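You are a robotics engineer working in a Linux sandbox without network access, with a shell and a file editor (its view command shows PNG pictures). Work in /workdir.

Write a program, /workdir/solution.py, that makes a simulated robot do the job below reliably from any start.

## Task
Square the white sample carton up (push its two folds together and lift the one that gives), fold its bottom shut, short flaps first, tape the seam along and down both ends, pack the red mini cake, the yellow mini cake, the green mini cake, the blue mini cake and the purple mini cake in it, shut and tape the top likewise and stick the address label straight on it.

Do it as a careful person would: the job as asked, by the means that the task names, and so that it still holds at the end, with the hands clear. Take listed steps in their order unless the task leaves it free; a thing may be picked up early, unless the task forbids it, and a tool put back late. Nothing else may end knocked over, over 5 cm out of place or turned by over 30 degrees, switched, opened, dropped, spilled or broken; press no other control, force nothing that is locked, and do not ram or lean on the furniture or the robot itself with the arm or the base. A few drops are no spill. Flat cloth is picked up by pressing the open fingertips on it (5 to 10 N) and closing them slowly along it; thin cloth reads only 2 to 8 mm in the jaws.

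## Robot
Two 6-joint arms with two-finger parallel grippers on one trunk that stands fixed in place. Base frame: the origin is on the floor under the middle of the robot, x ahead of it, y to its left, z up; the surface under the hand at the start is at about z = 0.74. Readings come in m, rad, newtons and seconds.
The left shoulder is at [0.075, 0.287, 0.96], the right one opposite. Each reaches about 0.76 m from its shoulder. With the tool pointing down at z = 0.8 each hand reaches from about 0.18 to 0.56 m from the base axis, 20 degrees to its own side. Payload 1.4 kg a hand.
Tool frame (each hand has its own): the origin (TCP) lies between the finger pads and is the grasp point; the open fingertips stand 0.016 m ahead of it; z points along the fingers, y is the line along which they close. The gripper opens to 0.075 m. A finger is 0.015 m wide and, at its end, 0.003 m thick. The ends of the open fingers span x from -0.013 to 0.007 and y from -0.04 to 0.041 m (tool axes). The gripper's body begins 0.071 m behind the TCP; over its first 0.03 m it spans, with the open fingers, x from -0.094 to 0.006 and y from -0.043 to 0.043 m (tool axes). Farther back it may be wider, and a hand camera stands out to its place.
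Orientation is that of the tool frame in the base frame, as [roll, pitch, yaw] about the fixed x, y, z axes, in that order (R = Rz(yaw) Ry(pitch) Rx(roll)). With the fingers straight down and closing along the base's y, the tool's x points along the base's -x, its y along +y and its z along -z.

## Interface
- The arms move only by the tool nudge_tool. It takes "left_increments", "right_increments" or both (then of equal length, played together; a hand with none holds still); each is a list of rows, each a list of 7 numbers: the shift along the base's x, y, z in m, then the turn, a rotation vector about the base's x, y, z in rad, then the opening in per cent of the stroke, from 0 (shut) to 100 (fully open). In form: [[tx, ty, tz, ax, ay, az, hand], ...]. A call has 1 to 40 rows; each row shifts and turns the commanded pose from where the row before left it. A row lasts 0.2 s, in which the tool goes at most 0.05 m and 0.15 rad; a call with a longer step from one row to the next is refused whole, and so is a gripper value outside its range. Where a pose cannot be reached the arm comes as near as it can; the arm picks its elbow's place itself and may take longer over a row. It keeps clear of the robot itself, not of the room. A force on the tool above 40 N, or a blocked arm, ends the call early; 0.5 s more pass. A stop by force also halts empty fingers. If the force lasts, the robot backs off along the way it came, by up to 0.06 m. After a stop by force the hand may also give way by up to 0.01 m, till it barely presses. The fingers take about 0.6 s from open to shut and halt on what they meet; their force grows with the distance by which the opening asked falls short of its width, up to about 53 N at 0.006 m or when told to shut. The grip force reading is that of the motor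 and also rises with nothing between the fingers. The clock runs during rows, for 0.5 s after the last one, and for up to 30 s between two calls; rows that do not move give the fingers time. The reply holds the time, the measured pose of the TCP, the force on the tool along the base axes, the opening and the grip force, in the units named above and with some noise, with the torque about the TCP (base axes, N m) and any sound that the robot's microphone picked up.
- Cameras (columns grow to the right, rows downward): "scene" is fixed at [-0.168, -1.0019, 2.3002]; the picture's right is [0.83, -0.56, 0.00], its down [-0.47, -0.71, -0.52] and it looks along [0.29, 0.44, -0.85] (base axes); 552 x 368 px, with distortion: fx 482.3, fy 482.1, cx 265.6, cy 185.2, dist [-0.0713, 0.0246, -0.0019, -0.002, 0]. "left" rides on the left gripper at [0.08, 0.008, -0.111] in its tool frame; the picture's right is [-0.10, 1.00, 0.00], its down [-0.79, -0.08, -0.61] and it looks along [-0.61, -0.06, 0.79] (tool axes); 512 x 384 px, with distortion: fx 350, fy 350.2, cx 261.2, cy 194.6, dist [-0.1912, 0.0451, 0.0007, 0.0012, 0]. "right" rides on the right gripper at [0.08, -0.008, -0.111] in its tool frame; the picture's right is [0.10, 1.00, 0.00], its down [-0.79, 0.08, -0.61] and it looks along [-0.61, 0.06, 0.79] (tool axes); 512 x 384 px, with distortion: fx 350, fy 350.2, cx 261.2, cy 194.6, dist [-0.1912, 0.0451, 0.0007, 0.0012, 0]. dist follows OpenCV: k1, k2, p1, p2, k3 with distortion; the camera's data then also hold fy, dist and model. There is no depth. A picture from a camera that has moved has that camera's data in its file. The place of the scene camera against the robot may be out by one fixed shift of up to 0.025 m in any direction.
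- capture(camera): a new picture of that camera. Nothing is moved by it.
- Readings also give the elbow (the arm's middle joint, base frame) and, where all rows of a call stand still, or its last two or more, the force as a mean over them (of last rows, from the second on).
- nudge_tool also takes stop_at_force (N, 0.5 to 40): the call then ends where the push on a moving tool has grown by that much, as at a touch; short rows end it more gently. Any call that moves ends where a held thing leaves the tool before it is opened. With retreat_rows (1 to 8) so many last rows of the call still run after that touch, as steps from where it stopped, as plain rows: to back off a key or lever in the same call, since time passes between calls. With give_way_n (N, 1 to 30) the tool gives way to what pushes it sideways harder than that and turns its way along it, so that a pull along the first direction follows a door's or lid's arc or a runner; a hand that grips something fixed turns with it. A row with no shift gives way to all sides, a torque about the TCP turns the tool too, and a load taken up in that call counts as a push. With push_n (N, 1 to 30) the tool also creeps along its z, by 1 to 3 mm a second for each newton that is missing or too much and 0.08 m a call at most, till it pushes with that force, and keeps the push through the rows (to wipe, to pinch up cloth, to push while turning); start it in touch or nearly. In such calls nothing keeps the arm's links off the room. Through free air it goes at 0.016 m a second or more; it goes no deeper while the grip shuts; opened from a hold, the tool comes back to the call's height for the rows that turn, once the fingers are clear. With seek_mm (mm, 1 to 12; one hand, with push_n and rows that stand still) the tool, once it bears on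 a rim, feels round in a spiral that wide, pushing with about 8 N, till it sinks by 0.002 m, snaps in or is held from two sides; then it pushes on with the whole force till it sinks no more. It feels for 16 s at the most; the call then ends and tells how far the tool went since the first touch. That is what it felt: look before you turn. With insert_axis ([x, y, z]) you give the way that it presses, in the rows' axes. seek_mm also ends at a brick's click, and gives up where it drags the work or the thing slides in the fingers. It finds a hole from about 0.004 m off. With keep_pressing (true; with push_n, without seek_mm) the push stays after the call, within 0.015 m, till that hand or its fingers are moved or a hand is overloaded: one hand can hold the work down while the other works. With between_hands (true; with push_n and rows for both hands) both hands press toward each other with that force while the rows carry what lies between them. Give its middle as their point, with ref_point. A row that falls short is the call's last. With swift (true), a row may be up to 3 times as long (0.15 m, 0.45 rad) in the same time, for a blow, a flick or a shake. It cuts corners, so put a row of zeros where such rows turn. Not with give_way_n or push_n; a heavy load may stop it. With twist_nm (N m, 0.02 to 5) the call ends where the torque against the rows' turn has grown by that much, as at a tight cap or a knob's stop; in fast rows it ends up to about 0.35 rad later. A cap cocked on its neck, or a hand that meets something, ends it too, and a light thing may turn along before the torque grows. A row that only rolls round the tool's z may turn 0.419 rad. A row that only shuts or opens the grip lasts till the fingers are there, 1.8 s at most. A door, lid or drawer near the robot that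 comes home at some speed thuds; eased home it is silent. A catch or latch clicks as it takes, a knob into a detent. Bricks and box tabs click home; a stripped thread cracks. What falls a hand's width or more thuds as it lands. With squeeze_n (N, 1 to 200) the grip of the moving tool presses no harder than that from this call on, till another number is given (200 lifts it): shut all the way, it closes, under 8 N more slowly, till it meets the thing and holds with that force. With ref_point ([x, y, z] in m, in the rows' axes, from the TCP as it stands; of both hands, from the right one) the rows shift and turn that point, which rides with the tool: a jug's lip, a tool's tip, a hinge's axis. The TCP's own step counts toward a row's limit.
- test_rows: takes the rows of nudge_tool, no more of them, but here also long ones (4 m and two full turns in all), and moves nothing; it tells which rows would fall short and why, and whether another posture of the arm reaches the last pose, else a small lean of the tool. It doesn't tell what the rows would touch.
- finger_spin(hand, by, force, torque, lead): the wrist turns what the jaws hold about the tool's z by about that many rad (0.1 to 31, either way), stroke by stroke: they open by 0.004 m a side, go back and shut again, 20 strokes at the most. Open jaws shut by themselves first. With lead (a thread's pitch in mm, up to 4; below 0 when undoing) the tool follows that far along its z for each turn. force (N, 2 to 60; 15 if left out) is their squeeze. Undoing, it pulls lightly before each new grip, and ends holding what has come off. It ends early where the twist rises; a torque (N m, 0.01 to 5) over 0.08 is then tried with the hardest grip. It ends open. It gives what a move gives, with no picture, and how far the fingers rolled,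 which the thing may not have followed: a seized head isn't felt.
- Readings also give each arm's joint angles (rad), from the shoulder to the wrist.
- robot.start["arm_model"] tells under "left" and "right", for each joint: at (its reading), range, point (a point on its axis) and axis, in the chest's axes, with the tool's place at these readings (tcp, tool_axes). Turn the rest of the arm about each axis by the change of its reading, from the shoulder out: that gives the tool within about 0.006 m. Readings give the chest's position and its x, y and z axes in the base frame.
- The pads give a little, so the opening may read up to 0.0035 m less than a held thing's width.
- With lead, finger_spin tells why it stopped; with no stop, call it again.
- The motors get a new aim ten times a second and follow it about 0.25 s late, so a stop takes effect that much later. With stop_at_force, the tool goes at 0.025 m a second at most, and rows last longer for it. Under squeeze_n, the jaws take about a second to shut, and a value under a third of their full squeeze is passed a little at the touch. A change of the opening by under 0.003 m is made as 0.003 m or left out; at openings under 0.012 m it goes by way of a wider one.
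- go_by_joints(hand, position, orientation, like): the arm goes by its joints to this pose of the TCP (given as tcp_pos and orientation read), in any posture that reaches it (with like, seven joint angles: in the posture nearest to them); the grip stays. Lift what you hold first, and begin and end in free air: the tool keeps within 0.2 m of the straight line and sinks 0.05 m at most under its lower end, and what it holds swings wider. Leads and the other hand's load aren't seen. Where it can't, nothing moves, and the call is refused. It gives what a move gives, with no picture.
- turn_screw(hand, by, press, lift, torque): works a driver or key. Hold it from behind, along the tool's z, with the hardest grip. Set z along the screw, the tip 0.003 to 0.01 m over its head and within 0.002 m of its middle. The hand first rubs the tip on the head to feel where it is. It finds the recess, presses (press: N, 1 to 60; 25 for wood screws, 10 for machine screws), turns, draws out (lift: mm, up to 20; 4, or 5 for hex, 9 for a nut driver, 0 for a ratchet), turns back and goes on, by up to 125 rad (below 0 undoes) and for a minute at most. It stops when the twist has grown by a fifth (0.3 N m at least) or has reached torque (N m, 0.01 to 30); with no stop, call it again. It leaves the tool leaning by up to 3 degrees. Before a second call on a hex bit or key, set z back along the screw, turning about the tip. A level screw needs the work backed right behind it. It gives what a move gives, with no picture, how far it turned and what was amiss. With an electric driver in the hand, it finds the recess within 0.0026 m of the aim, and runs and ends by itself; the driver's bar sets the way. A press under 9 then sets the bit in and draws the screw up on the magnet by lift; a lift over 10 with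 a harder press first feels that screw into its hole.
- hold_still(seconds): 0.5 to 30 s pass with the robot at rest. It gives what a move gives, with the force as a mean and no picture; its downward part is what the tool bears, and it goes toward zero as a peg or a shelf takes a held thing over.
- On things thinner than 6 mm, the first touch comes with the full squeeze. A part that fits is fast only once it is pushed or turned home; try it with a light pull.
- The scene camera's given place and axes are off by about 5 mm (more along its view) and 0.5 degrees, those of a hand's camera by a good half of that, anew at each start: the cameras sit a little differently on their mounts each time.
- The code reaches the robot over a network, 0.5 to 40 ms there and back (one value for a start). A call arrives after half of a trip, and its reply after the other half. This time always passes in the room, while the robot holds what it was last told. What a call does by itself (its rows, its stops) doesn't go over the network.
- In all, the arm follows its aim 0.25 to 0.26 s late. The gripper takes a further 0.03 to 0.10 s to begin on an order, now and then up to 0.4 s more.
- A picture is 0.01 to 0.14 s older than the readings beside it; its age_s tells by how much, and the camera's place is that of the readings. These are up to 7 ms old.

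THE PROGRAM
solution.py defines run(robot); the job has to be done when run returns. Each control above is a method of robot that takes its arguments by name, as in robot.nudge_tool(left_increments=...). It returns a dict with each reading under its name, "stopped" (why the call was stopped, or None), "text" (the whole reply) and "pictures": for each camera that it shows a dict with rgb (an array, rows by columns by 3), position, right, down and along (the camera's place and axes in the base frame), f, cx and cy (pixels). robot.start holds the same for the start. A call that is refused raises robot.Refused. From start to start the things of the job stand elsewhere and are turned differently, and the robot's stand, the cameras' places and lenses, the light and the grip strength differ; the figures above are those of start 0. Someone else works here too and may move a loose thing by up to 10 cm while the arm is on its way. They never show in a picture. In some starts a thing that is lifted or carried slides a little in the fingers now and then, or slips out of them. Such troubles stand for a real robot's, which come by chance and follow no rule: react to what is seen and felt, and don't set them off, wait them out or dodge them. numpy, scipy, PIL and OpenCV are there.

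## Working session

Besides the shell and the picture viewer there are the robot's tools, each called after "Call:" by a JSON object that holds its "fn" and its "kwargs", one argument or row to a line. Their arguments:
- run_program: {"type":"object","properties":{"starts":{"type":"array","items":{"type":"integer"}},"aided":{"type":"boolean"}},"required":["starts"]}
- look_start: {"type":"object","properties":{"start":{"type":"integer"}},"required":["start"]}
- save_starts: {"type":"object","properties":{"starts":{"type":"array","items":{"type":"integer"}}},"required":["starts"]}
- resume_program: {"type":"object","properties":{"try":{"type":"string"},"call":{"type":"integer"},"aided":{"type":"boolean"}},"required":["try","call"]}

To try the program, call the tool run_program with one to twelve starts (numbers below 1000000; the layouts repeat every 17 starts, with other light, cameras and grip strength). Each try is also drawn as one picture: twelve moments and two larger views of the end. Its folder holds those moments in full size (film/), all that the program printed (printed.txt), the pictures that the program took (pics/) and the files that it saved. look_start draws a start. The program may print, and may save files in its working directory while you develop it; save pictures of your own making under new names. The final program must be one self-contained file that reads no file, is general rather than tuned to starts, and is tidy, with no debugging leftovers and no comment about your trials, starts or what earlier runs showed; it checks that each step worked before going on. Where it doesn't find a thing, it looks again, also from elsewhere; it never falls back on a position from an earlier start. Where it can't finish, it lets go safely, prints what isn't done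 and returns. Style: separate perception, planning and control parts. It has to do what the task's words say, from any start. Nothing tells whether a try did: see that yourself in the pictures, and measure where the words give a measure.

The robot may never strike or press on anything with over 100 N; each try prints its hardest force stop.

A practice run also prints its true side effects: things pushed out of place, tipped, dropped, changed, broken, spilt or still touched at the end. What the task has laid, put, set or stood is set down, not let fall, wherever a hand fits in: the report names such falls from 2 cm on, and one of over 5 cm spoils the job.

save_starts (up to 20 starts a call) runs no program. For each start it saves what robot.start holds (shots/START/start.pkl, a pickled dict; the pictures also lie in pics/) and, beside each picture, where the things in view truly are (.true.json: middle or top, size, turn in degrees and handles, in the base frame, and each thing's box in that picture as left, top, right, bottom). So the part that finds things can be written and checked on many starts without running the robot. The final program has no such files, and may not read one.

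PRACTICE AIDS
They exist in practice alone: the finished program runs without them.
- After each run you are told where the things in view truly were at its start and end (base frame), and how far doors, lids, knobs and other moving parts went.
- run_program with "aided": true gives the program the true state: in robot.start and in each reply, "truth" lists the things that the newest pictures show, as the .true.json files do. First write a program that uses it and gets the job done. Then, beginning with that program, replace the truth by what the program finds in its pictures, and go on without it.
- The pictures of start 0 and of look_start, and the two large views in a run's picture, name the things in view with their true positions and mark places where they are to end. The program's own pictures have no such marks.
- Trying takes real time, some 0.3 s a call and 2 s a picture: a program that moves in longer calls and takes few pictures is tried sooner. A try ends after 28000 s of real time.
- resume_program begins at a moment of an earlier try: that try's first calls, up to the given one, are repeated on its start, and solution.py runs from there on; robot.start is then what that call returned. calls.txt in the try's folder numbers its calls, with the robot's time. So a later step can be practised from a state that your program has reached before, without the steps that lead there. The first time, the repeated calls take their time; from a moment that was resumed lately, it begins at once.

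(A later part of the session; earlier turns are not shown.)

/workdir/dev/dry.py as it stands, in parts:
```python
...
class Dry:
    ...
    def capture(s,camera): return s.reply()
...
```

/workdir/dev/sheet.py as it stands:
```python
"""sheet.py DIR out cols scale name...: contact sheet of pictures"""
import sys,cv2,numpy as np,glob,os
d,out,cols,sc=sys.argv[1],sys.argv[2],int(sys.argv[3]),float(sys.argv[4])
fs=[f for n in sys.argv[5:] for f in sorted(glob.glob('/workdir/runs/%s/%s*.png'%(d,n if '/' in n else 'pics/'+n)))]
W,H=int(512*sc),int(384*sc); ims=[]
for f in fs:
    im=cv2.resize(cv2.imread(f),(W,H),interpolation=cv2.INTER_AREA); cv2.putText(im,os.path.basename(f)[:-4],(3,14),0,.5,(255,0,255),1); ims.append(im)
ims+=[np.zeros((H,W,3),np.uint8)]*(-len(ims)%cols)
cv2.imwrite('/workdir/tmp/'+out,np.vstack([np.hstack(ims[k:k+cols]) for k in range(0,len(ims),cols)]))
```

View /workdir/tmp/abc.png

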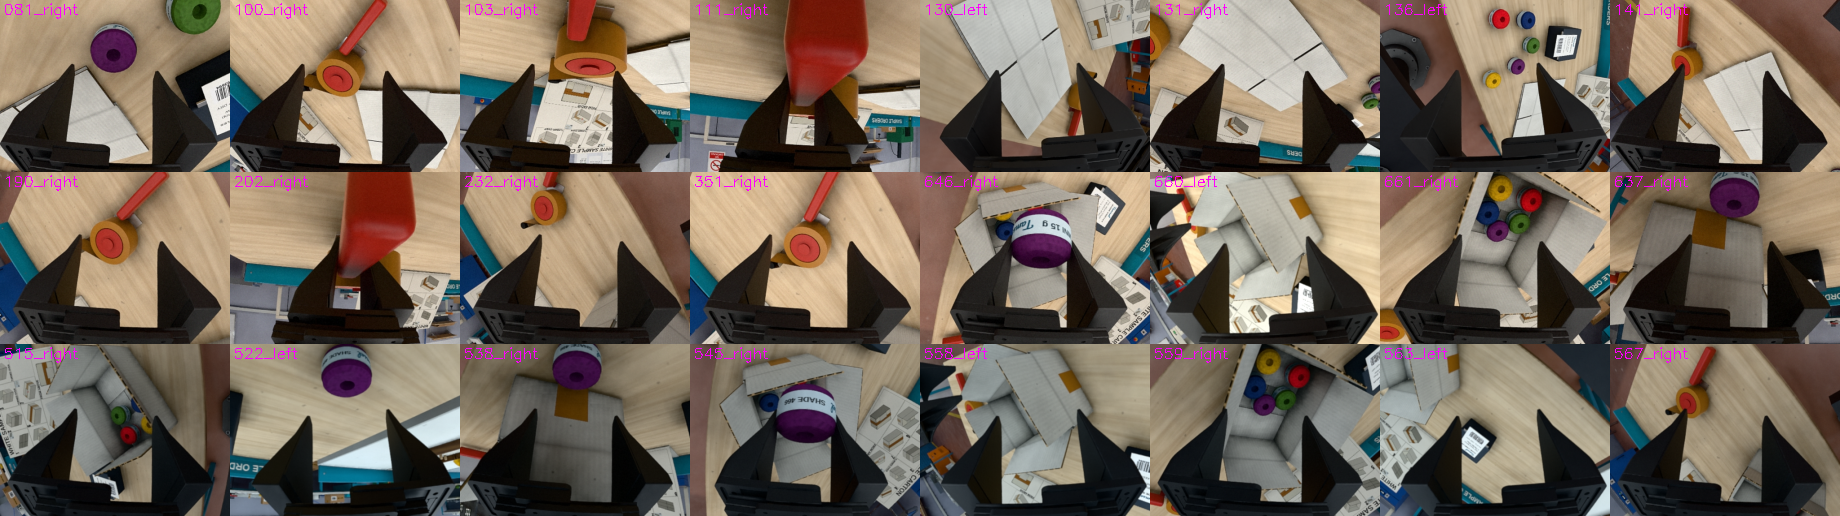

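```bash
cd /workdir/runs; for s in 428 411; do echo $s; awk '{printf "%s:%s%s ", $1, $2, substr($4,1,1)}' 107_start$s/calls.txt | tr ' ' '\n' | sed -n 255,345p | tr '\n' ' '; echo; done; cd /workdir/dev; sed -n 325,418p job.py;  ./py sheet.py 107_start428 a.png 7 0.5 271_ 274_ 282_ 285_ 289_ 351_ 356_ 668_ 680_ 741_ 787_ 797_ 800_ 811_
```

```text
428
255:475.7n 256:476.5n 257:477.2n 258:477.9n 259:480.9n 260:483.2n 261:484.0n 262:484.9n 263:485.9n 264:487.0n 265:487.9n 266:488.9n 267:490.0n 268:491.4n 269:492.7n 270:493.6n 271:494.8n 272:496.5n 273:498.4n 274:500.6n 275:503.4n 276:505.5n 277:507.6n 278:509.3n 279:511.1n 280:512.7n 281:513.8n 282:515.4n 283:516.5n 284:517.7n 285:518.6n 286:519.5n 287:520.5n 288:521.2n 289:522.5n 290:523.7n 291:525.2n 292:527.0n 293:530.8n 294:539.6n 295:542.0n 296:543.3n 297:544.0n 298:544.7n 299:545.9n 300:547.0n 301:547.7n 302:548.9n 303:549.8n 304:551.1n 305:555.4n 306:556.1g 307:556.8g 308:557.8n 309:558.7n 310:563.3n 311:564.3h 312:564.3c 313:564.4c 314:567.7n 315:568.8h 316:568.8c 317:580.8n 318:582.3n 319:584.3n 320:585.8n 321:593.7n 322:594.7h 323:594.7c 324:594.8c 325:600.9n 326:602.0n 327:602.7n 328:603.7n 329:605.4n 330:607.1n 331:608.7n 332:610.2n 333:614.6n 334:617.7n 335:618.7h 336:618.7c 337:618.8c 338:623.6n 339:624.6h 340:624.6c 341:624.7c 342:633.9n 343:635.5n 344:636.2n 345:637.9n 
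411
255:474.7n 256:475.4n 257:478.5n 258:481.0n 259:481.7n 260:482.6n 261:483.6n 262:484.9n 263:485.9n 264:486.8n 265:487.9n 266:489.3n 267:490.6n 268:491.6n 269:492.7n 270:494.4n 271:496.4n 272:498.5n 273:501.3n 274:503.4n 275:505.4n 276:507.1n 277:508.9n 278:510.4n 279:511.5n 280:513.1n 281:514.2n 282:515.1n 283:516.1n 284:517.4n 285:518.4n 286:519.1n 287:520.5n 288:521.7n 289:523.3n 290:525.0n 291:528.8n 292:537.7n 293:540.0n 294:541.1n 295:542.1n 296:543.2n 297:544.3n 298:545.5n 299:546.4n 300:550.3n 301:551.4h 302:551.4c 303:551.4c 304:558.0n 305:559.0h 306:559.0c 307:571.5n 308:573.0n 309:575.0n 310:576.3n 311:578.3n 312:579.3h 313:579.3c 314:579.4c 315:586.3n 316:587.4n 317:588.1n 318:589.1n 319:590.8n 320:592.5n 321:594.1n 322:595.6n 323:600.0n 324:603.3n 325:604.3h 326:604.3c 327:604.3c 328:609.1n 329:610.1h 330:610.1c 331:610.1c 332:617.5n 333:619.1n 334:619.8n 335:621.8n 336:627.3n 337:629.1n 338:630.5n 339:635.7n 340:636.7h 341:636.7c 342:636.8c 343:648.7n 344:649.8n 345:650.5n 
        confirm(np.ptp(self.carton.gap) < 0.069, "the long flaps have sprung back")
        self.slide_to(standing_site(self.arms, TAPING_YAW))
        self.take_gun(TAPING_GRIP)
        self.tape(self.sight_gun())
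        confirm(self.is_taped(), "the tape does not run along the seam and down both ends")

    # ---- tape ----------------------------------------------------------------------
    def sight_gun(self):
        """Show the gun to the left camera, in line with the seam. Returns the tool's pose in the frame of the gun as it is seen."""
        arms, carton = self.arms, self.carton
        arms.travel({"right": gun_upright(carton, WALL_RUN + 0.025, TOP + 0.08, 92) @ TAPING_GRIP}, speed=0.15, turn=0.5)
        self.view_from(["left"], carton.at(END + 0.03, 0, TOP + 0.09), 0.42, carton.T[:3, :3] @ vec(1, 0, -0.6))
        self.still_in_place(self.look(["left"]))
        nose = find_nose(GunNose(arms.where("right") @ inv(TAPING_GRIP)), TAPING_GRIP, self.seen)
        confirm(nose, "the tape gun does not show in the hand")
        return inv(shifted(nose.T, -seam_offset(carton, self.seen))) @ arms.where("right")

    def hold_long_flaps(self):
        """Leaves the open left hand astride the seam, holding both flaps down."""
        arms, carton = self.arms, self.carton
        hold = plan_press(arms, "left", carton, -0.075, STROKE, alone=False)
        astride = shifted(hold, np.mean(carton.gap) * carton.T[:3, 1])
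        arms.travel({"left": raised(astride, 0.085)}, STROKE)
        self.arrive("left", raised(astride, 0.07), speed=0.06)
        self.go("left", raised(arms.aimed("left"), -0.025), Step(raised(hold, 0.025), -3 * EZ), Step(hold, -10 * EZ), Step(hold, -16 * EZ), speed=0.04)
        self.things["carton"], self.guesses = carton.closed(), [carton.closed(), carton.closed(52 * DEG)]
        confirm(abs(arms.where("left")[2, 3] - hold[2, 3]) < 0.016, "the long flaps are not down")

    def tape(self, grip):
        """Roll the gun up the right wall, along the seam and down the left wall, and cut the tape. The left hand holds the carton:
        first astride the seam, then beside it."""
        arms, carton = self.arms, self.carton.closed()
        R = carton.T[:3, :3]

        def step(x, z, raise_by, fx=0.0, fz=0.0):
            T = shifted(gun_upright(carton, x, z, raise_by), -ROLLER_DRIFT * (fz < -2 and x < 0.05) * R[:, 1])
            return Step(T @ grip, R @ vec(fx, 0, fz), inv(grip)[:3, 3])

        def roll(steps, lower=0.0, may_snap=False):
            """Returns how far the roller has gone beyond its last aim."""
            for s in [s.shifted(-lower * EZ) for s in steps]:
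                pressing = R.T @ s.wrench[:3]
                brace = Step(arms.aimed("left"), -HOLDING_FORCE * EZ - 0.6 * pressing[0] * R[:, 0])
                arms.track([{"right": [s]}], R.T[np.abs(pressing) < 1.2], meanwhile={"left": [brace]}, speed=0.05)
                beyond = (tf(arms.where("right"), s.at) - tf(s.T, s.at)) @ unit(s.wrench[:3] + 1e-9)
                confirm(norm(pressing) < 3 or beyond < 0.022, "the tape gun has lost touch with the carton")
                confirm(may_snap or not arms.heard("snap"), "the tape has torn")
            return beyond

        steps = [step(x, z, raise_by, fx, fz) for (x, z, _, _, fx, fz), raise_by in zip(TAPE_PATH, plan_taping(arms, carton, grip))]
        cuts = [step(-WALL_RUN, TAPE_PATH[-1][1], raise_by, 4, 0) for raise_by in (42, 50, 56, 62)]
        off = step(-WALL_RUN - 0.025, TAPE_PATH[-1][1], 42)
        self.hold_long_flaps()
        hold = plan_hold(arms, carton, steps[HAND_OVER:] + cuts + [off])
        arms.travel({"right": steps[0].T}, speed=0.15, turn=0.5)
        roll(steps[:UNDER_WAY], may_snap=True)
        lower = np.clip(roll(steps[UNDER_WAY:HAND_OVER + 1]) - GRIP_GIVE, 0, 0.012)
        self.go("left", arms.aimed("left"), raised(arms.aimed("left"), 0.035))
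        arms.travel({"left": raised(hold, 0.03)}, 0)
        self.go("left", hold, Step(hold, -16 * EZ), speed=0.06)
        roll(steps[HAND_OVER + 1:-1], lower)
        for cut in steps[-1:] + cuts:
            roll([cut], lower, may_snap=True)
            if arms.heard("snap"):
                break
        self.move({"right": [off], "left": [Step(hold, -12 * EZ)]}, speed=0.05)
        self.go("left", hold, raised(hold, 0.03))
        self.park("left")
        self.put_down("right")
        self.see_carton()

    def is_taped(self):
        """Judge the tape by the last look at the carton."""
        return self.carton.shut and taped_share(self.carton, self.seen, -0.115, 0.115) > 0.85 and all(map(self.end_is_taped, SIDE))

    def end_is_taped(self, hand):
        """Whether the tape runs down the end wall on this hand's side. The hand takes a closer look if the last one does not show that."""
        carton, side = self.carton, -SIDE[hand]
        for sight in ((-side, 0.2, -0.2), (-side, 0.3, -0.6)):
            with contextlib.suppress(Failure):
                if taped_depth(carton, self.seen, side) < TAPED_DEPTH:
                    self.view_from([hand], carton.at(side * END, 0, 0.02), 0.33, carton.T[:3, :3] @ sight)
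                    self.look([hand])
        return taped_depth(carton, self.seen, side) >= TAPED_DEPTH

    # ---- cakes and label -----------------------------------------------------------
    def look_inside(self, x=0.0, y=0.05):
        self.arms.travel({"right": plan_view(self.arms, "right", self.carton.at(x, y, 0), -EZ)}, speed=0.16, turn=0.55)
        return self.look(["right"])

    def is_packed(self, name):
        """Whether a cake shows in the carton, in the last look or else from one of several places."""
        spots = (CAKE_SPOTS[COLOURS.index(name)][1:], (0.05, 0.05), (-0.02, -0.07))
        return holds(self.carton, name, self.seen) or any(holds(self.carton, name, self.look_inside(*spot)) for spot in spots)
```

View /workdir/tmp/a.png

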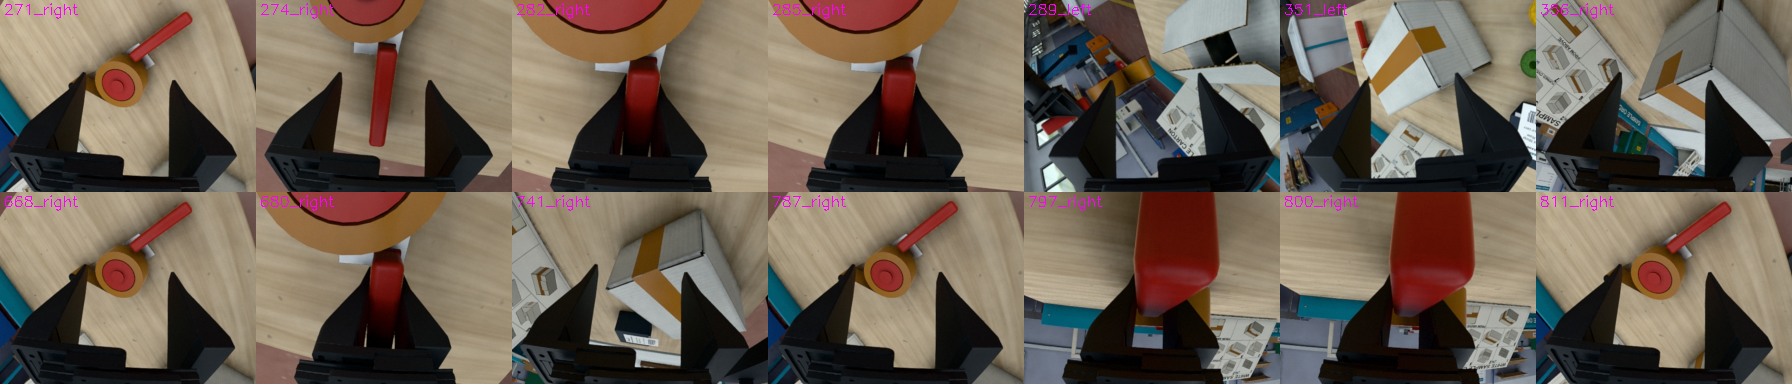

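```bash
cd /workdir/runs; t(){ awk '{printf "%s:%s%s ", $1, $2, substr($4,1,1)}' $1/calls.txt | tr ' ' '\n' | sed -n $2,$3p | tr '\n' ' '; echo; }; echo 420; t 107_start420 160 193; echo 403; t 107_start403 150 195; echo 402; t 107_start402 84 112; cd /workdir; grep -nEi "trial|debug|truth|start [0-9]|run [0-9]|earlier|todo|open\(|pickle|imwrite|np\.save|print\(" solution.py; ./dev/py -m pyflakes solution.py 2>&1 | head; grep -n "^# " solution.py | grep -v "====" | head -40; sed -n 95,165p dev/control.py
```

```text
420
160:261.7n 161:262.7h 162:262.7c 163:265.0n 164:266.0h 165:266.0c 166:267.5n 167:268.2n 168:269.0n 169:271.1n 170:272.1h 171:272.1c 172:273.8n 173:274.8h 174:274.8c 175:276.0n 176:276.7n 177:277.4n 178:278.2n 179:279.3n 180:280.4n 181:281.5n 182:282.3n 183:283.4n 184:284.3n 185:287.1n 186:287.9g 187:288.6g 188:289.3n 189:290.2n 190:294.9n 191:295.9h 192:295.9c 193:295.9c 
403
150:243.9n 151:245.4n 152:246.8n 153:249.9n 154:250.9h 155:251.0c 156:251.0c 157:263.7n 158:264.7h 159:264.7c 160:267.1n 161:268.1h 162:268.1c 163:269.7n 164:270.4n 165:271.2n 166:271.9n 167:273.7n 168:274.7h 169:274.7c 170:276.5n 171:277.5h 172:277.6c 173:279.0n 174:280.1n 175:280.9n 176:282.1n 177:283.2n 178:284.4n 179:285.3n 180:289.9n 181:291.1n 182:291.9n 183:293.9n 184:297.4n 185:301.9h 186:303.7n 187:304.8n 188:310.3n 189:311.3h 190:311.3c 191:311.4c 192:318.6n 193:321.6n 194:322.7n 195:323.4n 
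402
84:133.5h 85:133.5c 86:135.6n 87:136.7h 88:136.7c 89:138.2n 90:139.2n 91:139.9n 92:140.6n 93:142.5n 94:143.5h 95:143.6c 96:145.6n 97:146.5n 98:147.3n 99:148.4n 100:149.5n 101:150.2n 102:151.4n 103:152.4n 104:155.2n 105:155.9g 106:156.7g 107:157.4n 108:158.7n 109:163.8n 110:164.8h 111:164.8c 112:164.8c 
2997:                print("Trouble: %s." % trouble)
3002:                print("Trouble in drawing back: %s." % trouble)
3012:    print("Not done: %s." % "; ".join(left_to_do) if left_to_do else "The carton is packed, taped and labelled.")
python3.13: No module named pyflakes
19:# Geometry and arm kinematics
168:# ---- the arms -----------------------------------------------------------------------
279:# Shapes, and the things that are made of them
369:# ---- the things of the job ----------------------------------------------------------
604:# Perception: pictures and self-calibration
808:# Perception: finding the things
1150:# Planning: clearances and paths
1271:# Planning: choosing among poses
1386:# Planning: the motions of each step
1453:# ---- squaring, standing up and turning over -----------------------------------------
1584:# ---- flaps --------------------------------------------------------------------------
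1691:# ---- cakes --------------------------------------------------------------------------
1759:# ---- label --------------------------------------------------------------------------
1788:# ---- tape gun -----------------------------------------------------------------------
1894:# Control: moving the arms
2186:# Control: looking at the things and handling the loose ones
2479:# Control: the steps of the job
                rows = arguments[hand + "_increments"] = []
                for T, step in commands[hand][first:first + 40]:
                    rows.append(difference(self.aim[hand], T).tolist() + [100 * min(1, max(0, step.opening / STROKE))])
                    self.aim[hand], self.goal[hand] = T, step
            if self.was_stopped(self.robot.nudge_tool(**arguments)):
                return self.reading["stopped"]
            short = re.search(r"out of reach[^\n]*?row (\d+)[^\n]*", self.reading["text"])
            if short:
                self.adrift.update(steps)
                for hand in steps:
                    self.aim[hand], self.goal[hand] = commands[hand][first + int(short[1]) - 1]
                    if re.search(hand + " hand out of reach[^\n]*body", self.reading["text"]):
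                        self.barred[hand].append(inverse(hand, self.aim[hand]))
                return short[0]
        return None

    def follow(self, paths, speed=0.12, turn=0.5, rest=0, **options):
        """Lead each hand through its poses or steps, all hands in step, at up to speed (m/s) and turn (rad/s)."""
        count = max(map(len, paths.values()))
        paths = {hand: [self.goal[hand]] + [s if isinstance(s, Step) else Step(s) for s in list(path) + [path[-1]] * (count - len(path))]
                 for hand, path in paths.items()}
        seconds = np.full(count, 1e-6)
        for hand, path in paths.items():
            for k, (a, b) in enumerate(zip(path, path[1:])):
                b.T, b.opening = self.within_reach(hand, b.T, b.at), a.opening if b.opening is None else b.opening
                d, sent = difference(a.T, b.T), difference(self.command_for(hand, a), self.command_for(hand, b))
                seconds[k] = max(seconds[k], norm(d[:3]) / speed, norm(d[3:]) / turn, norm(sent[:3]) / 0.21, norm(sent[3:]) / 0.64,
                                 norm(b.wrench[:3] - a.wrench[:3]) / 15, abs(b.opening - a.opening) / 0.125)
        clock = np.r_[0, np.cumsum(seconds)]
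        rows = int(np.ceil(clock[-1] / 0.2))
        places = np.interp(np.r_[np.arange(1, rows + 1) / rows, [1] * rest] * clock[-1], clock, np.arange(count + 1))
        return self.play({hand: [path[k].toward(path[k + 1], place - k) for place in places for k in [min(int(place), count - 1)]]
                          for hand, path in paths.items()}, **options)

    def go(self, hand, *path, **options):
        return self.follow({hand: path}, **options)

    def postures_along(self, hand, postures, count=40):
        """Evenly spaced postures from the present one through the given ones."""
        postures = [self.model[hand].joints_for(self.aimed(hand))] + list(postures)
        knots = np.r_[0, np.cumsum([np.abs(b - a).max() + 1e-9 for a, b in zip(postures, postures[1:])])]
        return np.array([np.interp(np.linspace(0, knots[-1], count + 1)[1:], knots, joint) for joint in np.transpose(postures)]).T

    def swing(self, routes, opening=None, speed=0.21, turn=0.64):
        """Move by the joints through lists of postures, both hands at once."""
        paths = {}
        for hand, postures in routes.items():
            along, self.bias[hand] = self.postures_along(hand, postures), np.zeros(3)
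            start, end = self.goal[hand].opening, (opening or {}).get(hand, self.goal[hand].opening)
            paths[hand] = [Step(self.model[hand].true_pose(q), opening=width) for q, width in zip(along, np.linspace(start, end, len(along)))]
        return self.follow(paths, speed, turn)

    def jump(self, hand, q, goal=None):
        """A quick move through free air to joint readings. After it the commanded pose is known for sure."""
        T = forward(hand, q)
        reply = self.robot.go_by_joints(hand=hand, position=T[:3, 3].tolist(), like=np.insert(q, 2, 0).tolist(),
                                        orientation=Rotation.from_matrix(T[:3, :3]).as_euler("xyz").tolist())
        self.aim[hand], self.goal[hand] = T, goal or Step(self.model[hand].true_pose(q), opening=self.goal[hand].opening)
        self.adrift.discard(hand)
        return self.was_stopped(reply)

    def heard(self, sound):
        return sound in str(self.reading.get("heard"))

    def grip(self, hand, opening, rows=3, **options):
        step = self.goal[hand].toward(self.goal[hand], 0)
        step.opening = opening
        return self.play({hand: [step] * rows}, **options)

    def rest(self, seconds=0.5):
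        self.reading = self.robot.hold_still(seconds=seconds)
```

```bash
cd /workdir; cat > solution.py <<'E'
def run(robot):
    s = robot.start
    print(s["text"][:400])
    r = robot.capture(camera="right")
    print(s["right_grip_width"], s["right_grip_force"], s["right_tcp_pos"], s.get("heard"))
    r = robot.capture(camera="scene")
    print([t for t in r.get("truth", []) if "gun" in str(t)][:1])
E
```

```text
(no output)
```

Call:
{"fn": "resume_program", "kwargs": {
  "try": "107_start402",
  "call": 96,
  "aided": true
}}

```text
start 402: the program ran to its end; ended at 146 s after 2 calls; force stops 0; side effects: none; picture: runs/108_start402/film.png
truly, at the start (base frame, m): mini cake middle [0.452, 0.166, 0.76], turned 175.0 degrees; white sample carton inside top [0.521, -0.252, 0.828], turned -117.0 degrees; mini cake middle [0.383, -0.078, 0.76], turned -116.0 degrees; mini cake middle [0.544, 0.041, 0.76], turned -102.0 degrees; mini cake middle [0.542, 0.13, 0.76], turned 67.0 degrees; mini cake middle [0.503, -0.052, 0.76], turned -178.0 degrees; address label middle [0.657, 0.004, 0.815], turned -111.0 degrees; white sample carton front bottom flap middle [0.477, -0.229, 0.742], turned to 0.0 degrees (shut 90.0, open 0.0); white sample carton left bottom flap middle [0.496, -0.2, 0.749], turned to 0.0 degrees (shut 90.0, open 0.0); white sample carton back bottom flap middle [0.4, -0.381, 0.752], turned to 0.0 degrees (shut 90.0, open 0.0); white sample carton right bottom flap middle [0.388, -0.414, 0.745], turned to -0.0 degrees (shut 90.0, open 0.0); white sample carton left wall middle [0.576, -0.24, 0.749], turned to 2.0 degrees (shut 90.0, open 0.0); white sample carton back wall middle [0.484, -0.423, 0.752], turned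 to 178.0 degrees (shut 90.0, open 0.0); white sample carton left top flap middle [0.656, -0.281, 0.749], turned to 0.0 degrees (shut 90.0, open 0.0)
truly, at the end (base frame, m): mini cake middle [0.452, 0.166, 0.76], turned 175.0 degrees; white sample carton inside top [0.521, -0.252, 0.828], turned -117.0 degrees; mini cake middle [0.37, 0.0, 0.76], turned 64.0 degrees; mini cake middle [0.544, 0.041, 0.76], turned -102.0 degrees; mini cake middle [0.542, 0.13, 0.76], turned 67.0 degrees; mini cake middle [0.468, -0.003, 0.76], turned 20.0 degrees; address label middle [0.657, 0.004, 0.815], turned -111.0 degrees; red tape gun middle [0.5, -0.689, 0.769], turned 19.0 degrees; white sample carton right top flap middle [0.548, -0.495, 0.745], turned to -0.0 degrees (shut 90.0, open 0.0); white sample carton right wall middle [0.468, -0.455, 0.745], turned to 2.0 degrees (shut 90.0, open 0.0); white sample carton back top flap middle [0.568, -0.466, 0.752], turned to 0.0 degrees (shut 90.0, open 0.0); white sample carton back wall middle [0.484, -0.423, 0.752], turned to 178.0 degrees (shut 90.0, open 0.0); white sample carton back bottom flap middle [0.4, -0.381, 0.752], turned to 0.0 degrees (shut 90.0, open 0.0); white sample carton front top flap middle [0.644, -0.314, 0.742], turned to 0.0 degrees (shut 90.0, open 0.0)
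truly, parts that move: white sample carton front bottom flap turns from 90 (shut) to 0 (open) degrees: 0 at the start, 0 to 0 on the way, 0 at the end; white sample carton left bottom flap turns from 90 (shut) to 0 (open) degrees: 0 at the start, 0 to 0 on the way, 0 at the end; white sample carton back bottom flap turns from 90 (shut) to 0 (open) degrees: 0 at the start, 0 to 0 on the way, 0 at the end; white sample carton right bottom flap turns from 90 (shut) to 0 (open) degrees: -0 at the start, -0 to -0 on the way, -0 at the end; white sample carton left wall turns from 90 (shut) to 0 (open) degrees: 2 at the start, 2 to 2 on the way, 2 at the end; white sample carton back wall turns from 90 (shut) to 0 (open) degrees: 178 at the start, 178 to 178 on the way, 178 at the end; white sample carton left top flap turns from 90 (shut) to 0 (open) degrees: 0 at the start, 0 to 0 on the way, 0 at the end; white sample carton front top flap turns from 90 (shut) to 0 (open) degrees: 0 at the start, 0 to 0 on the way, 0 at the end
time: 145.6
left_tcp_pos: [0.2723, 0.4139, 1.0767]
left_orientation: [-3.14, 0.454, -2.639]
left_contact_force: [0.9, 0.0, 2.2]
left_torque: [0.0, -0.04, 0.07]
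left_grip_width: 0.075
left_grip_force: 0.0
left_joint angles: [-0.49, -0.295, 0.0, 1.7, 1.283, 1.576, 0.01]
left_elbow: [0.0099, 0.2729, 1.2129]
right_tcp_pos: [0.4714, -0.7116, 0.8346]
right_orientation: [-3.063, 0.775, -2.735]
right_cont
0.0 44.1 [0.4714, -0.7116, 0.8346] None
[{'name': 'red tape gun', 'centre': [0.5, -0.689, 0.769], 'size': [0.307, 0.125, 0.058], 'yaw': 19.0, 'tilt': 0, 'foot_top_z': [0.74, 0.798], 'handles': [[0.417, -0.736, 0.769]]}]
```

Call:
{"fn": "resume_program", "kwargs": {
  "try": "107_start420",
  "call": 176,
  "aided": true
}}

```text
start 420: the program ran to its end; ended at 277 s after 2 calls; force stops 0; side effects: none; picture: runs/109_start420/film.png
truly, at the start (base frame, m): white sample carton middle [0.446, -0.323, 0.742], turned -95.0 degrees; mini cake middle [0.437, 0.052, 0.76], turned 58.0 degrees; white sample carton inside top [0.402, -0.319, 0.828], turned -95.0 degrees; mini cake middle [0.365, -0.042, 0.76], turned -45.0 degrees; mini cake middle [0.357, -0.129, 0.76], turned -105.0 degrees; mini cake middle [0.522, 0.063, 0.76], turned 106.0 degrees; mini cake middle [0.452, -0.155, 0.76], turned -154.0 degrees; address label middle [0.603, -0.071, 0.815], turned -95.0 degrees; white sample carton left bottom flap middle [0.359, -0.281, 0.749], turned to 0.0 degrees (shut 90.0, open 0.0); white sample carton front bottom flap middle [0.352, -0.315, 0.742], turned to 0.0 degrees (shut 90.0, open 0.0); white sample carton left wall middle [0.449, -0.288, 0.749], turned to 2.0 degrees (shut 90.0, open 0.0); white sample carton back bottom flap middle [0.338, -0.485, 0.752], turned to 0.0 degrees (shut 90.0, open 0.0); white sample carton back wall middle [0.432, -0.492, 0.752], turned to 178.0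 degrees (shut 90.0, open 0.0); white sample carton left top flap middle [0.539, -0.296, 0.749], turned to 0.0 degrees (shut 90.0, open 0.0); white sample carton front top flap middle [0.539, -0.331, 0.742], turned to 0.0 degrees (shut 90.0, open 0.0); white sample carton back top flap middle [0.525, -0.5, 0.752], turned to 0.0 degrees (shut 90.0, open 0.0)
truly, at the end (base frame, m): white sample carton middle [0.316, -0.233, 0.876], turned -70.0 degrees; mini cake middle [0.369, 0.099, 0.76], turned 73.0 degrees; mini cake middle [0.444, 0.122, 0.76], turned -60.0 degrees; mini cake middle [0.37, 0.196, 0.76], turned -120.0 degrees; mini cake middle [0.522, 0.063, 0.76], turned 106.0 degrees; mini cake middle [0.518, 0.145, 0.76], turned -64.0 degrees; address label middle [0.603, -0.071, 0.815], turned -95.0 degrees; red tape gun middle [0.405, -0.702, 0.769], turned 20.0 degrees; white sample carton left wall middle [0.361, -0.103, 0.876], turned to 80.3 degrees (shut 90.0, open 0.0); white sample carton front bottom flap middle [0.316, -0.233, 0.97], turned to 0.2 degrees (shut 90.0, open 0.0); white sample carton back bottom flap middle [0.484, -0.204, 0.97], turned to 3.9 degrees (shut 90.0, open 0.0); white sample carton left top flap middle [0.361, -0.103, 0.787], turned to 0.0 degrees (shut 90.0, open 0.0); white sample carton back wall middle [0.487, -0.203, 0.876], turned to 99.7 degrees (shut 90.0, open 0.0); white sample carton front top flap middle [0.317, -0.233, 0.783], turned to 1.9 degrees (shut 90.0, open 0.0); white sample carton right bottom flap middle [0.442, -0.334, 0.966], turned to -0.8 degrees (shut 90.0, open 0.0); white sample carton back top flap middle [0.486, -0.203, 0.783], turned to 0.7 degrees (shut 90.0, open 0.0)
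truly, parts that move: white sample carton left bottom flap turns from 90 (shut) to 0 (open) degrees: 0 at the start, 0 to 0.1 on the way, 0.1 at the end; white sample carton front bottom flap turns from 90 (shut) to 0 (open) degrees: 0 at the start, 0 to 0.2 on the way, 0.2 at the end; white sample carton left wall turns from 90 (shut) to 0 (open) degrees: 2 at the start, 2 to 135 on the way, 80.3 at the end; white sample carton back bottom flap turns from 90 (shut) to 0 (open) degrees: 0 at the start, -16.8 to 18.1 on the way, 3.9 at the end; white sample carton back wall turns from 90 (shut) to 0 (open) degrees: 178 at the start, 45 to 178 on the way, 99.7 at the end; white sample carton left top flap turns from 90 (shut) to 0 (open) degrees: 0 at the start, 0 to 0 on the way, 0 at the end; white sample carton front top flap turns from 90 (shut) to 0 (open) degrees: 0 at the start, -0.7 to 4.7 on the way, 1.9 at the end; white sample carton back top flap turns from 90 (shut) to 0 (open) degrees: 0 at the start, 0 to 4.1 on the way, 0.7 at the end
time: 276.7
left_tcp_pos: [0.315, -0.0246, 1.0481]
left_orientation: [-2.272, -0.129, -3.005]
left_contact_force: [-2.9, 1.4, -1.0]
left_torque: [0.08, 0.03, 0.02]
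left_grip_width: 0.0749
left_grip_force: 0.0
left_joint angles: [0.574, 0.143, 0.0, 1.71, 0.691, 0.885, 0.99]
left_elbow: [0.1079, 0.2691, 1.2211]
right_tcp_pos: [0.3884, -0.7075, 0.8213]
right_orientation: [-3.138, 0.702, -2.696]
right
0.0 39.1 [0.3884, -0.7075, 0.8213] None
[{'name': 'red tape gun', 'centre': [0.405, -0.702, 0.769], 'size': [0.307, 0.125, 0.058], 'yaw': 20.0, 'tilt': 0, 'foot_top_z': [0.74, 0.798], 'handles': [[0.323, -0.751, 0.769]]}]
```

```bash
cd /workdir; cp tmp/final_106.py solution.py; ls runs | tail -3; ls runs/108*/pics runs/109*/pics
```

```text
107_start442
108_start402
109_start420
runs/108_start402/pics:
114_right.json
114_right.png
115_scene.json
115_scene.png

runs/109_start420/pics:
207_right.json
207_right.png
208_scene.json
208_scene.png
```

```bash
cd /workdir/dev; grep -n "class Gun" -A32 things.py | head -80; sed -n '/---- tape gun/,$p' plans.py | head -90; ls /workdir/runs/107_start403/pics/*.png | xargs -n1 basename | sed 's/.png//; s/_left/l/; s/_right/r/' | tr '\n' ' '
```

```text
235:class Gun(Thing):
236-    """The tape gun's frame lies in its roller, x from the handle to the roller, y toward the roll and z along the roller."""
237-    MASS, CENTRE, MIDDLE = 0.42, vec(-0.125, 0.045, 0), vec(-0.1415, 0.0505, 0)
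238-    AXLE, ROLLER, HALF_WIDTH, SIZE, THICKNESS = vec(-0.1045, 0.059, 0), 0.012, 0.029, 0.16, 0.012
239-    BALLS = np.vstack([balls((0, 0, -0.015), (0, 0, 0.015), 0.015, 2), balls((-0.03, 0.012, 0), (-0.055, 0.015, 0), 0.027, 2),
240-                       [np.r_[vec(-0.1045, 0.059, 0) + 0.031 * heading(a), 0.029] for a in np.arange(8) * PI / 4],
241-                       balls((-0.15, 0.005, -0.011), (-0.15, 0.09, -0.011), 0.018, 3), balls((-0.17, 0.032, 0), (-0.283, 0.032, 0), 0.017, 5)])
242-
243-    @classmethod
244-    def lying_at(cls, place, yaw):
245-        return cls(on_table(place, yaw, cls.HALF_WIDTH) @ pose(-cls.MIDDLE))
246-
247-    def points(self):
248-        return tf(self.T, [(x, y, z) for z in (-0.025, 0.025) for x, y in (
249-            (0.012, 0), (-0.02, 0.04), (-0.06, -0.005), (-0.06, 0.09), (-0.1045, 0.113), (-0.15, 0.095), (-0.15, 0), (-0.22, 0.032), (-0.295, 0.032))])
250-
251-    def blocks(self):
252-        return [Block(self.T, (-0.158, -0.05), (0.0, 0.113), (-0.029, 0.029)), Block(self.T, (-0.06, 0.012), (-0.012, 0.04), (-0.029, 0.029)),
253-                Block(self.T, (-0.295, -0.15), (0.021, 0.043), (-0.029, 0.017))]
254-
255-    def solids(self):
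256-        axle = self.T @ pose(self.AXLE)
257-        return [Block(self.T, (-0.293, -0.166), (0.023, 0.043), (-0.016, 0.016), "red"),
258-                Drum(axle, 0.036, (0.02, 0.0235), "red"), Drum(axle, 0.054, (-0.025, 0.023), "brown")]
259-
260-
261:class GunNose(Gun):
262-    """The front of the gun as it shows from below: the tape on its way from the roll to the roller."""
263-    MIDDLE, SIZE = vec(-0.04, 0.01, 0), 0.065
264-
265-    def solids(self):
266-        tape = (-0.022, 0.026)
267-        return [Block(self.T, (-0.007, 0.013), (-0.015, 0.005), tape, "brown"), Drum(self.T @ pose(self.AXLE), 0.054, tape, "brown"),
268-                Block(self.T @ pose(R=rz(28 * DEG)), (-0.012, -0.011), (-0.006, 0.09), tape, "brown")]
269-
270-
271-class Cake(Thing):
272-    """A mini cake; its frame lies in the middle of its base."""
273-    RADIUS, HEIGHT, MIDDLE, SIZE, TURN = 0.0275, 0.04, vec(0, 0, 0.02), 0.06, 0
274-    MASS, CENTRE, THICKNESS = 0.015, MIDDLE, 0.03
275-    BALLS = np.array([np.r_[0.009 * heading(a)[:2], 0.02, 0.02] for a in np.arange(4) * PI / 2])
276-
277-    def __init__(self, T, colour):
278-        super().__init__(T)
279-        self.colour = colour
280-
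281-    def blocks(self):
282-        return [Drum(self.T, self.RADIUS, (0, self.HEIGHT))]
283-
284-    def solids(self):
285-        return [Drum(self.T, 0.0255, (0.026, 0.037), self.colour), Drum(self.T, 0.008, (0.03, 0.0372), self.colour),
286-                Drum(self.T, 0.0272, (0.009, 0.027), "white")]
287-
288-
289-class Feeder(Thing):
290-    """The label feeder; its frame lies in the middle of the label, x from the free end inward."""
291-    LABEL, OVERHANG, HEIGHT, MIDDLE = vec(0.114, 0.076), 0.025, 0.075, vec(0.02, 0, -0.02)
292-
293-    def blocks(self):
# ---- tape gun -----------------------------------------------------------------------
def gun_grip(slant, along_handle, flip, lean=0):
    """The tool on the handle of the lying gun, slanted along it and leaning across it (degrees)."""
    return pose((along_handle, 0.033, -0.007), rx(-lean * DEG) @ frame(vec(np.sin(slant * DEG), 0, -np.cos(slant * DEG)), x=flip * EX))


TAPING_GRIP = gun_grip(12, -0.188, 1)
CARRYING_GRIPS = np.array([TAPING_GRIP] + [gun_grip(slant, along_handle, -1, lean) for lean in range(0, 36, 7)
                                           for slant, along_handle in ((10, -0.215), (25, -0.2), (40, -0.195))])


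def gun_merits(arms, gun, grips):
    poses = gun.T @ grips
    return np.minimum(*(arms.merits("right", T, 0.045, ("gun", "table"), gun.blocks()[:2]) for T in (poses, pose(0.06 * EZ) @ poses)))


def gun_upright(carton, x, z, raised):
    """The gun with its roller at (x, z) on the seam's plane, rolling toward -x, the handle raised so many degrees from that way."""
    ahead = -unit(carton.T[:3, 0] * vec(1, 1, 0))
    return pose(carton.at(x, 0, z), frame(cross(EZ, ahead), x=-np.cos(raised * DEG) * ahead - np.sin(raised * DEG) * EZ))


def plan_gun_move(arms, gun, places, liking, taping=False):
    """A grip on the gun and one of the places (guns) to put it; for taping, one where the taping grip fits."""
    others = [name for name in arms.things if name not in ("gun", "table")]
    first, found = gun_merits(arms, gun, CARRYING_GRIPS), (-9, None, None)
    for k in np.argsort(-np.asarray(liking)):
        place = places[k]
        merit = 10 * min(clearance(arms, place.points(), others), arms.things["bench"].inside(tf(place.T, Gun.CENTRE)) - 0.05)
        if merit > found[0]:
            merits = gun_merits(arms, place, CARRYING_GRIPS)
            both = np.minimum(first, merits)
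            chosen = np.argmax(np.minimum(both, 0.06) + 0.01 * both - 0.2 * np.abs(CARRYING_GRIPS[:, 2, 1]))
            merit = min(merit, merits[chosen] + 0.03, merits[0] if taping else 9)
            if merit > found[0] and first[chosen] > -0.04:
                found = (merit, CARRYING_GRIPS[chosen], place)
        if found[0] > 0.08:
            break
    require(found[0], "move the tape gun")
    return found[1:]


def gun_places(yaws):
    return [Gun.lying_at((x, y), yaw * DEG) for x in np.arange(0.36, 0.53, 0.02) for y in np.arange(-0.72, -0.55, 0.02) for yaw in yaws]


WALL_RUN, TOP_RUN = END + Gun.ROLLER, TOP + Gun.ROLLER
TAPE_PATH = [
    # roller x, z; least and most raise of the handle; force along x, z
    (WALL_RUN + 0.035, TOP - 0.04, 100, 135, 0, 0),
    (WALL_RUN + 0.016, TOP - 0.04, 110, 140, 0, 0),
    (WALL_RUN + 0.006, TOP - 0.042, 110, 140, 0, 0),
    (WALL_RUN, TOP - 0.044, 115, 135, -6, 0),
    (WALL_RUN, TOP - 0.028, 115, 135, -6, 1),
    (WALL_RUN, TOP - 0.012, 110, 130, -6, 1),
    (WALL_RUN, TOP - 0.009, 110, 130, -0.7, 1),
    (WALL_RUN, TOP_RUN + 0.007, 105, 120, 0, 1),
    (END - 0.007, TOP_RUN + 0.007, 95, 110, -0.5, 0),
    (END - 0.012, TOP_RUN + 0.003, 90, 105, -0.5, 0),
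    (END - 0.012, TOP_RUN, 90, 105, -0.5, -8),
    (END - 0.05, TOP_RUN, 80, 100, -1, -10),
    (0.03, TOP_RUN, 80, 100, -1, -11),
    (-0.02, TOP_RUN, 70, 95, -1, -11),
    (-0.065, TOP_RUN, 60, 90, -1, -11),
    (-0.092, TOP_RUN, 50, 75, -1, -9),
    (-END + 0.015, TOP_RUN, 45, 60, -0.5, -8),
    (-END + 0.011, TOP_RUN, 35, 50, -0.5, -1),
    (-WALL_RUN - 0.006, TOP_RUN, 30, 40, -1, 0),
    (-WALL_RUN - 0.006, TOP - 0.004, 25, 35, -0.5, -0.5),
    (-WALL_RUN - 0.003, TOP - 0.013, 25, 35, 0, -0.7),
    (-WALL_RUN, TOP - 0.014, 25, 35, 6, -0.7),
    (-WALL_RUN, TOP - 0.03, 25, 30, 6, -0.7),
    (-WALL_RUN, TOP - 0.04, 25, 30, 6, -0.7),
    (-WALL_RUN, TOP - 0.046, 25, 30, 6, -0.7)]
UNDER_WAY, HAND_OVER = 5, 12  # the points of that path from which the tape has taken hold, and at which the left hand steps aside
HOLDING_FORCE = 17
GRIP_GIVE, ROLLER_DRIFT = 0.004, 0.004  # how far the gun gives way upward and sideways as it presses on the top


def plan_taping(arms, carton, grip):
    """The raise of the gun's handle (degrees) at each point of the tape's path."""
    raises = np.arange(25, 140, 5)
    merits = []
    for x, z, least, most, _, _ in TAPE_PATH:
        row = arms.merits("right", [gun_upright(carton, x, z, raised) @ grip for raised in raises], 0.022, ("carton", "gun"), ends=0)
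        merits.append([np.where((raises >= least) & (raises <= most), np.minimum(row, 0.25) - 0.0005 * np.abs(raises - (least + most) / 2), -1)])
    _, chosen, merit = roomiest(np.array(merits), 6)
    require(merit, "tape the seam")
    return raises[chosen]

000l 000r 000_scene 004l 008l 011l 015l 018l 021l 025l 028l 033r 036r 040r 043r 046r 050r 053r 057r 062l 079l 097l 113l 137l 138r 141l 142r 168l 169r 181l 182r 186r 189r 196r 199r 220l 221r 240l 241r 259l 260r 291l 292r 311l 312r 323l 324r 327r 330r 337r 340r 345l 398l 399r 402r 409l 411r 423l 424r 436l 437r 449l 450r 454r 462r 476l 477r 481l 497r 504r 517l 518r 521r 525r 533r 548l 549r 553l 569r 577r 590l 591r 595l 611r 620r 632l 633r 651l 652r 668l 669r 700l 701r 719l 720r 730l 731r 734r 738r 744r 747r 751l 801l 802r 805r 808l 809r 813l 828l 829r 848l 849r 852r 855r 860r 863r 874r 
```

```bash
cd /workdir/dev; ./py sheet.py 107_start402 a.png 4 0.8 111_ 216_ 219_ 895_; ./py sheet.py 107_start420 b.png 4 0.8 199_ 202_ 893_ 896_; ./py sheet.py 107_start403 c.png 4 0.8 196_ 199_ 860_ 863_; ./py - <<'E'
import cv2,numpy as np
cv2.imwrite('/workdir/tmp/abc.png',np.vstack([cv2.imread('/workdir/tmp/%s.png'%k) for k in 'abc']))
E
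grep -l "left the tool" /workdir/runs/*/printed.txt /workdir/runs/*/log.txt 2>/dev/null | tr '\n' ' '
```

```text
/workdir/runs/052_start3/printed.txt /workdir/runs/068_start21/printed.txt /workdir/runs/071_start120/printed.txt /workdir/runs/071_start124/printed.txt /workdir/runs/072_start136/printed.txt /workdir/runs/078_start149/printed.txt /workdir/runs/079_start149/printed.txt /workdir/runs/087_start293/printed.txt /workdir/runs/088_start307/printed.txt /workdir/runs/088_start311/printed.txt /workdir/runs/089_start328/printed.txt /workdir/runs/096_start357/printed.txt /workdir/runs/098_start393/printed.txt /workdir/runs/107_start402/printed.txt /workdir/runs/107_start420/printed.txt /workdir/runs/107_start428/printed.txt /workdir/runs/052_start3/log.txt /workdir/runs/068_start21/log.txt /workdir/runs/071_start120/log.txt /workdir/runs/071_start124/log.txt /workdir/runs/072_start136/log.txt /workdir/runs/073_start148/log.txt /workdir/runs/078_start149/log.txt /workdir/runs/079_start149/log.txt /workdir/runs/085_start257/log.txt /workdir/runs/085_start271/log.txt /workdir/runs/087_start293/log.txt /workdir/runs/087_start297/log.txt /workdir/runs/087_start304/log.txt /workdir/runs/088_start305/log.txt /workdir/runs/088_start307/log.txt /workdir/runs/088_start308/log.txt /workdir/runs/088_start311/log.txt /workdir/runs/089_start325/log.txt /workdir/runs/089_start328/log.txt /workdir/runs/089_start330/log.txt /workdir/runs/089_start332/log.txt /workdir/runs/090_start345/log.txt /workdir/runs/096_start355/log.txt /workdir/runs/096_start357/log.txt 
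```

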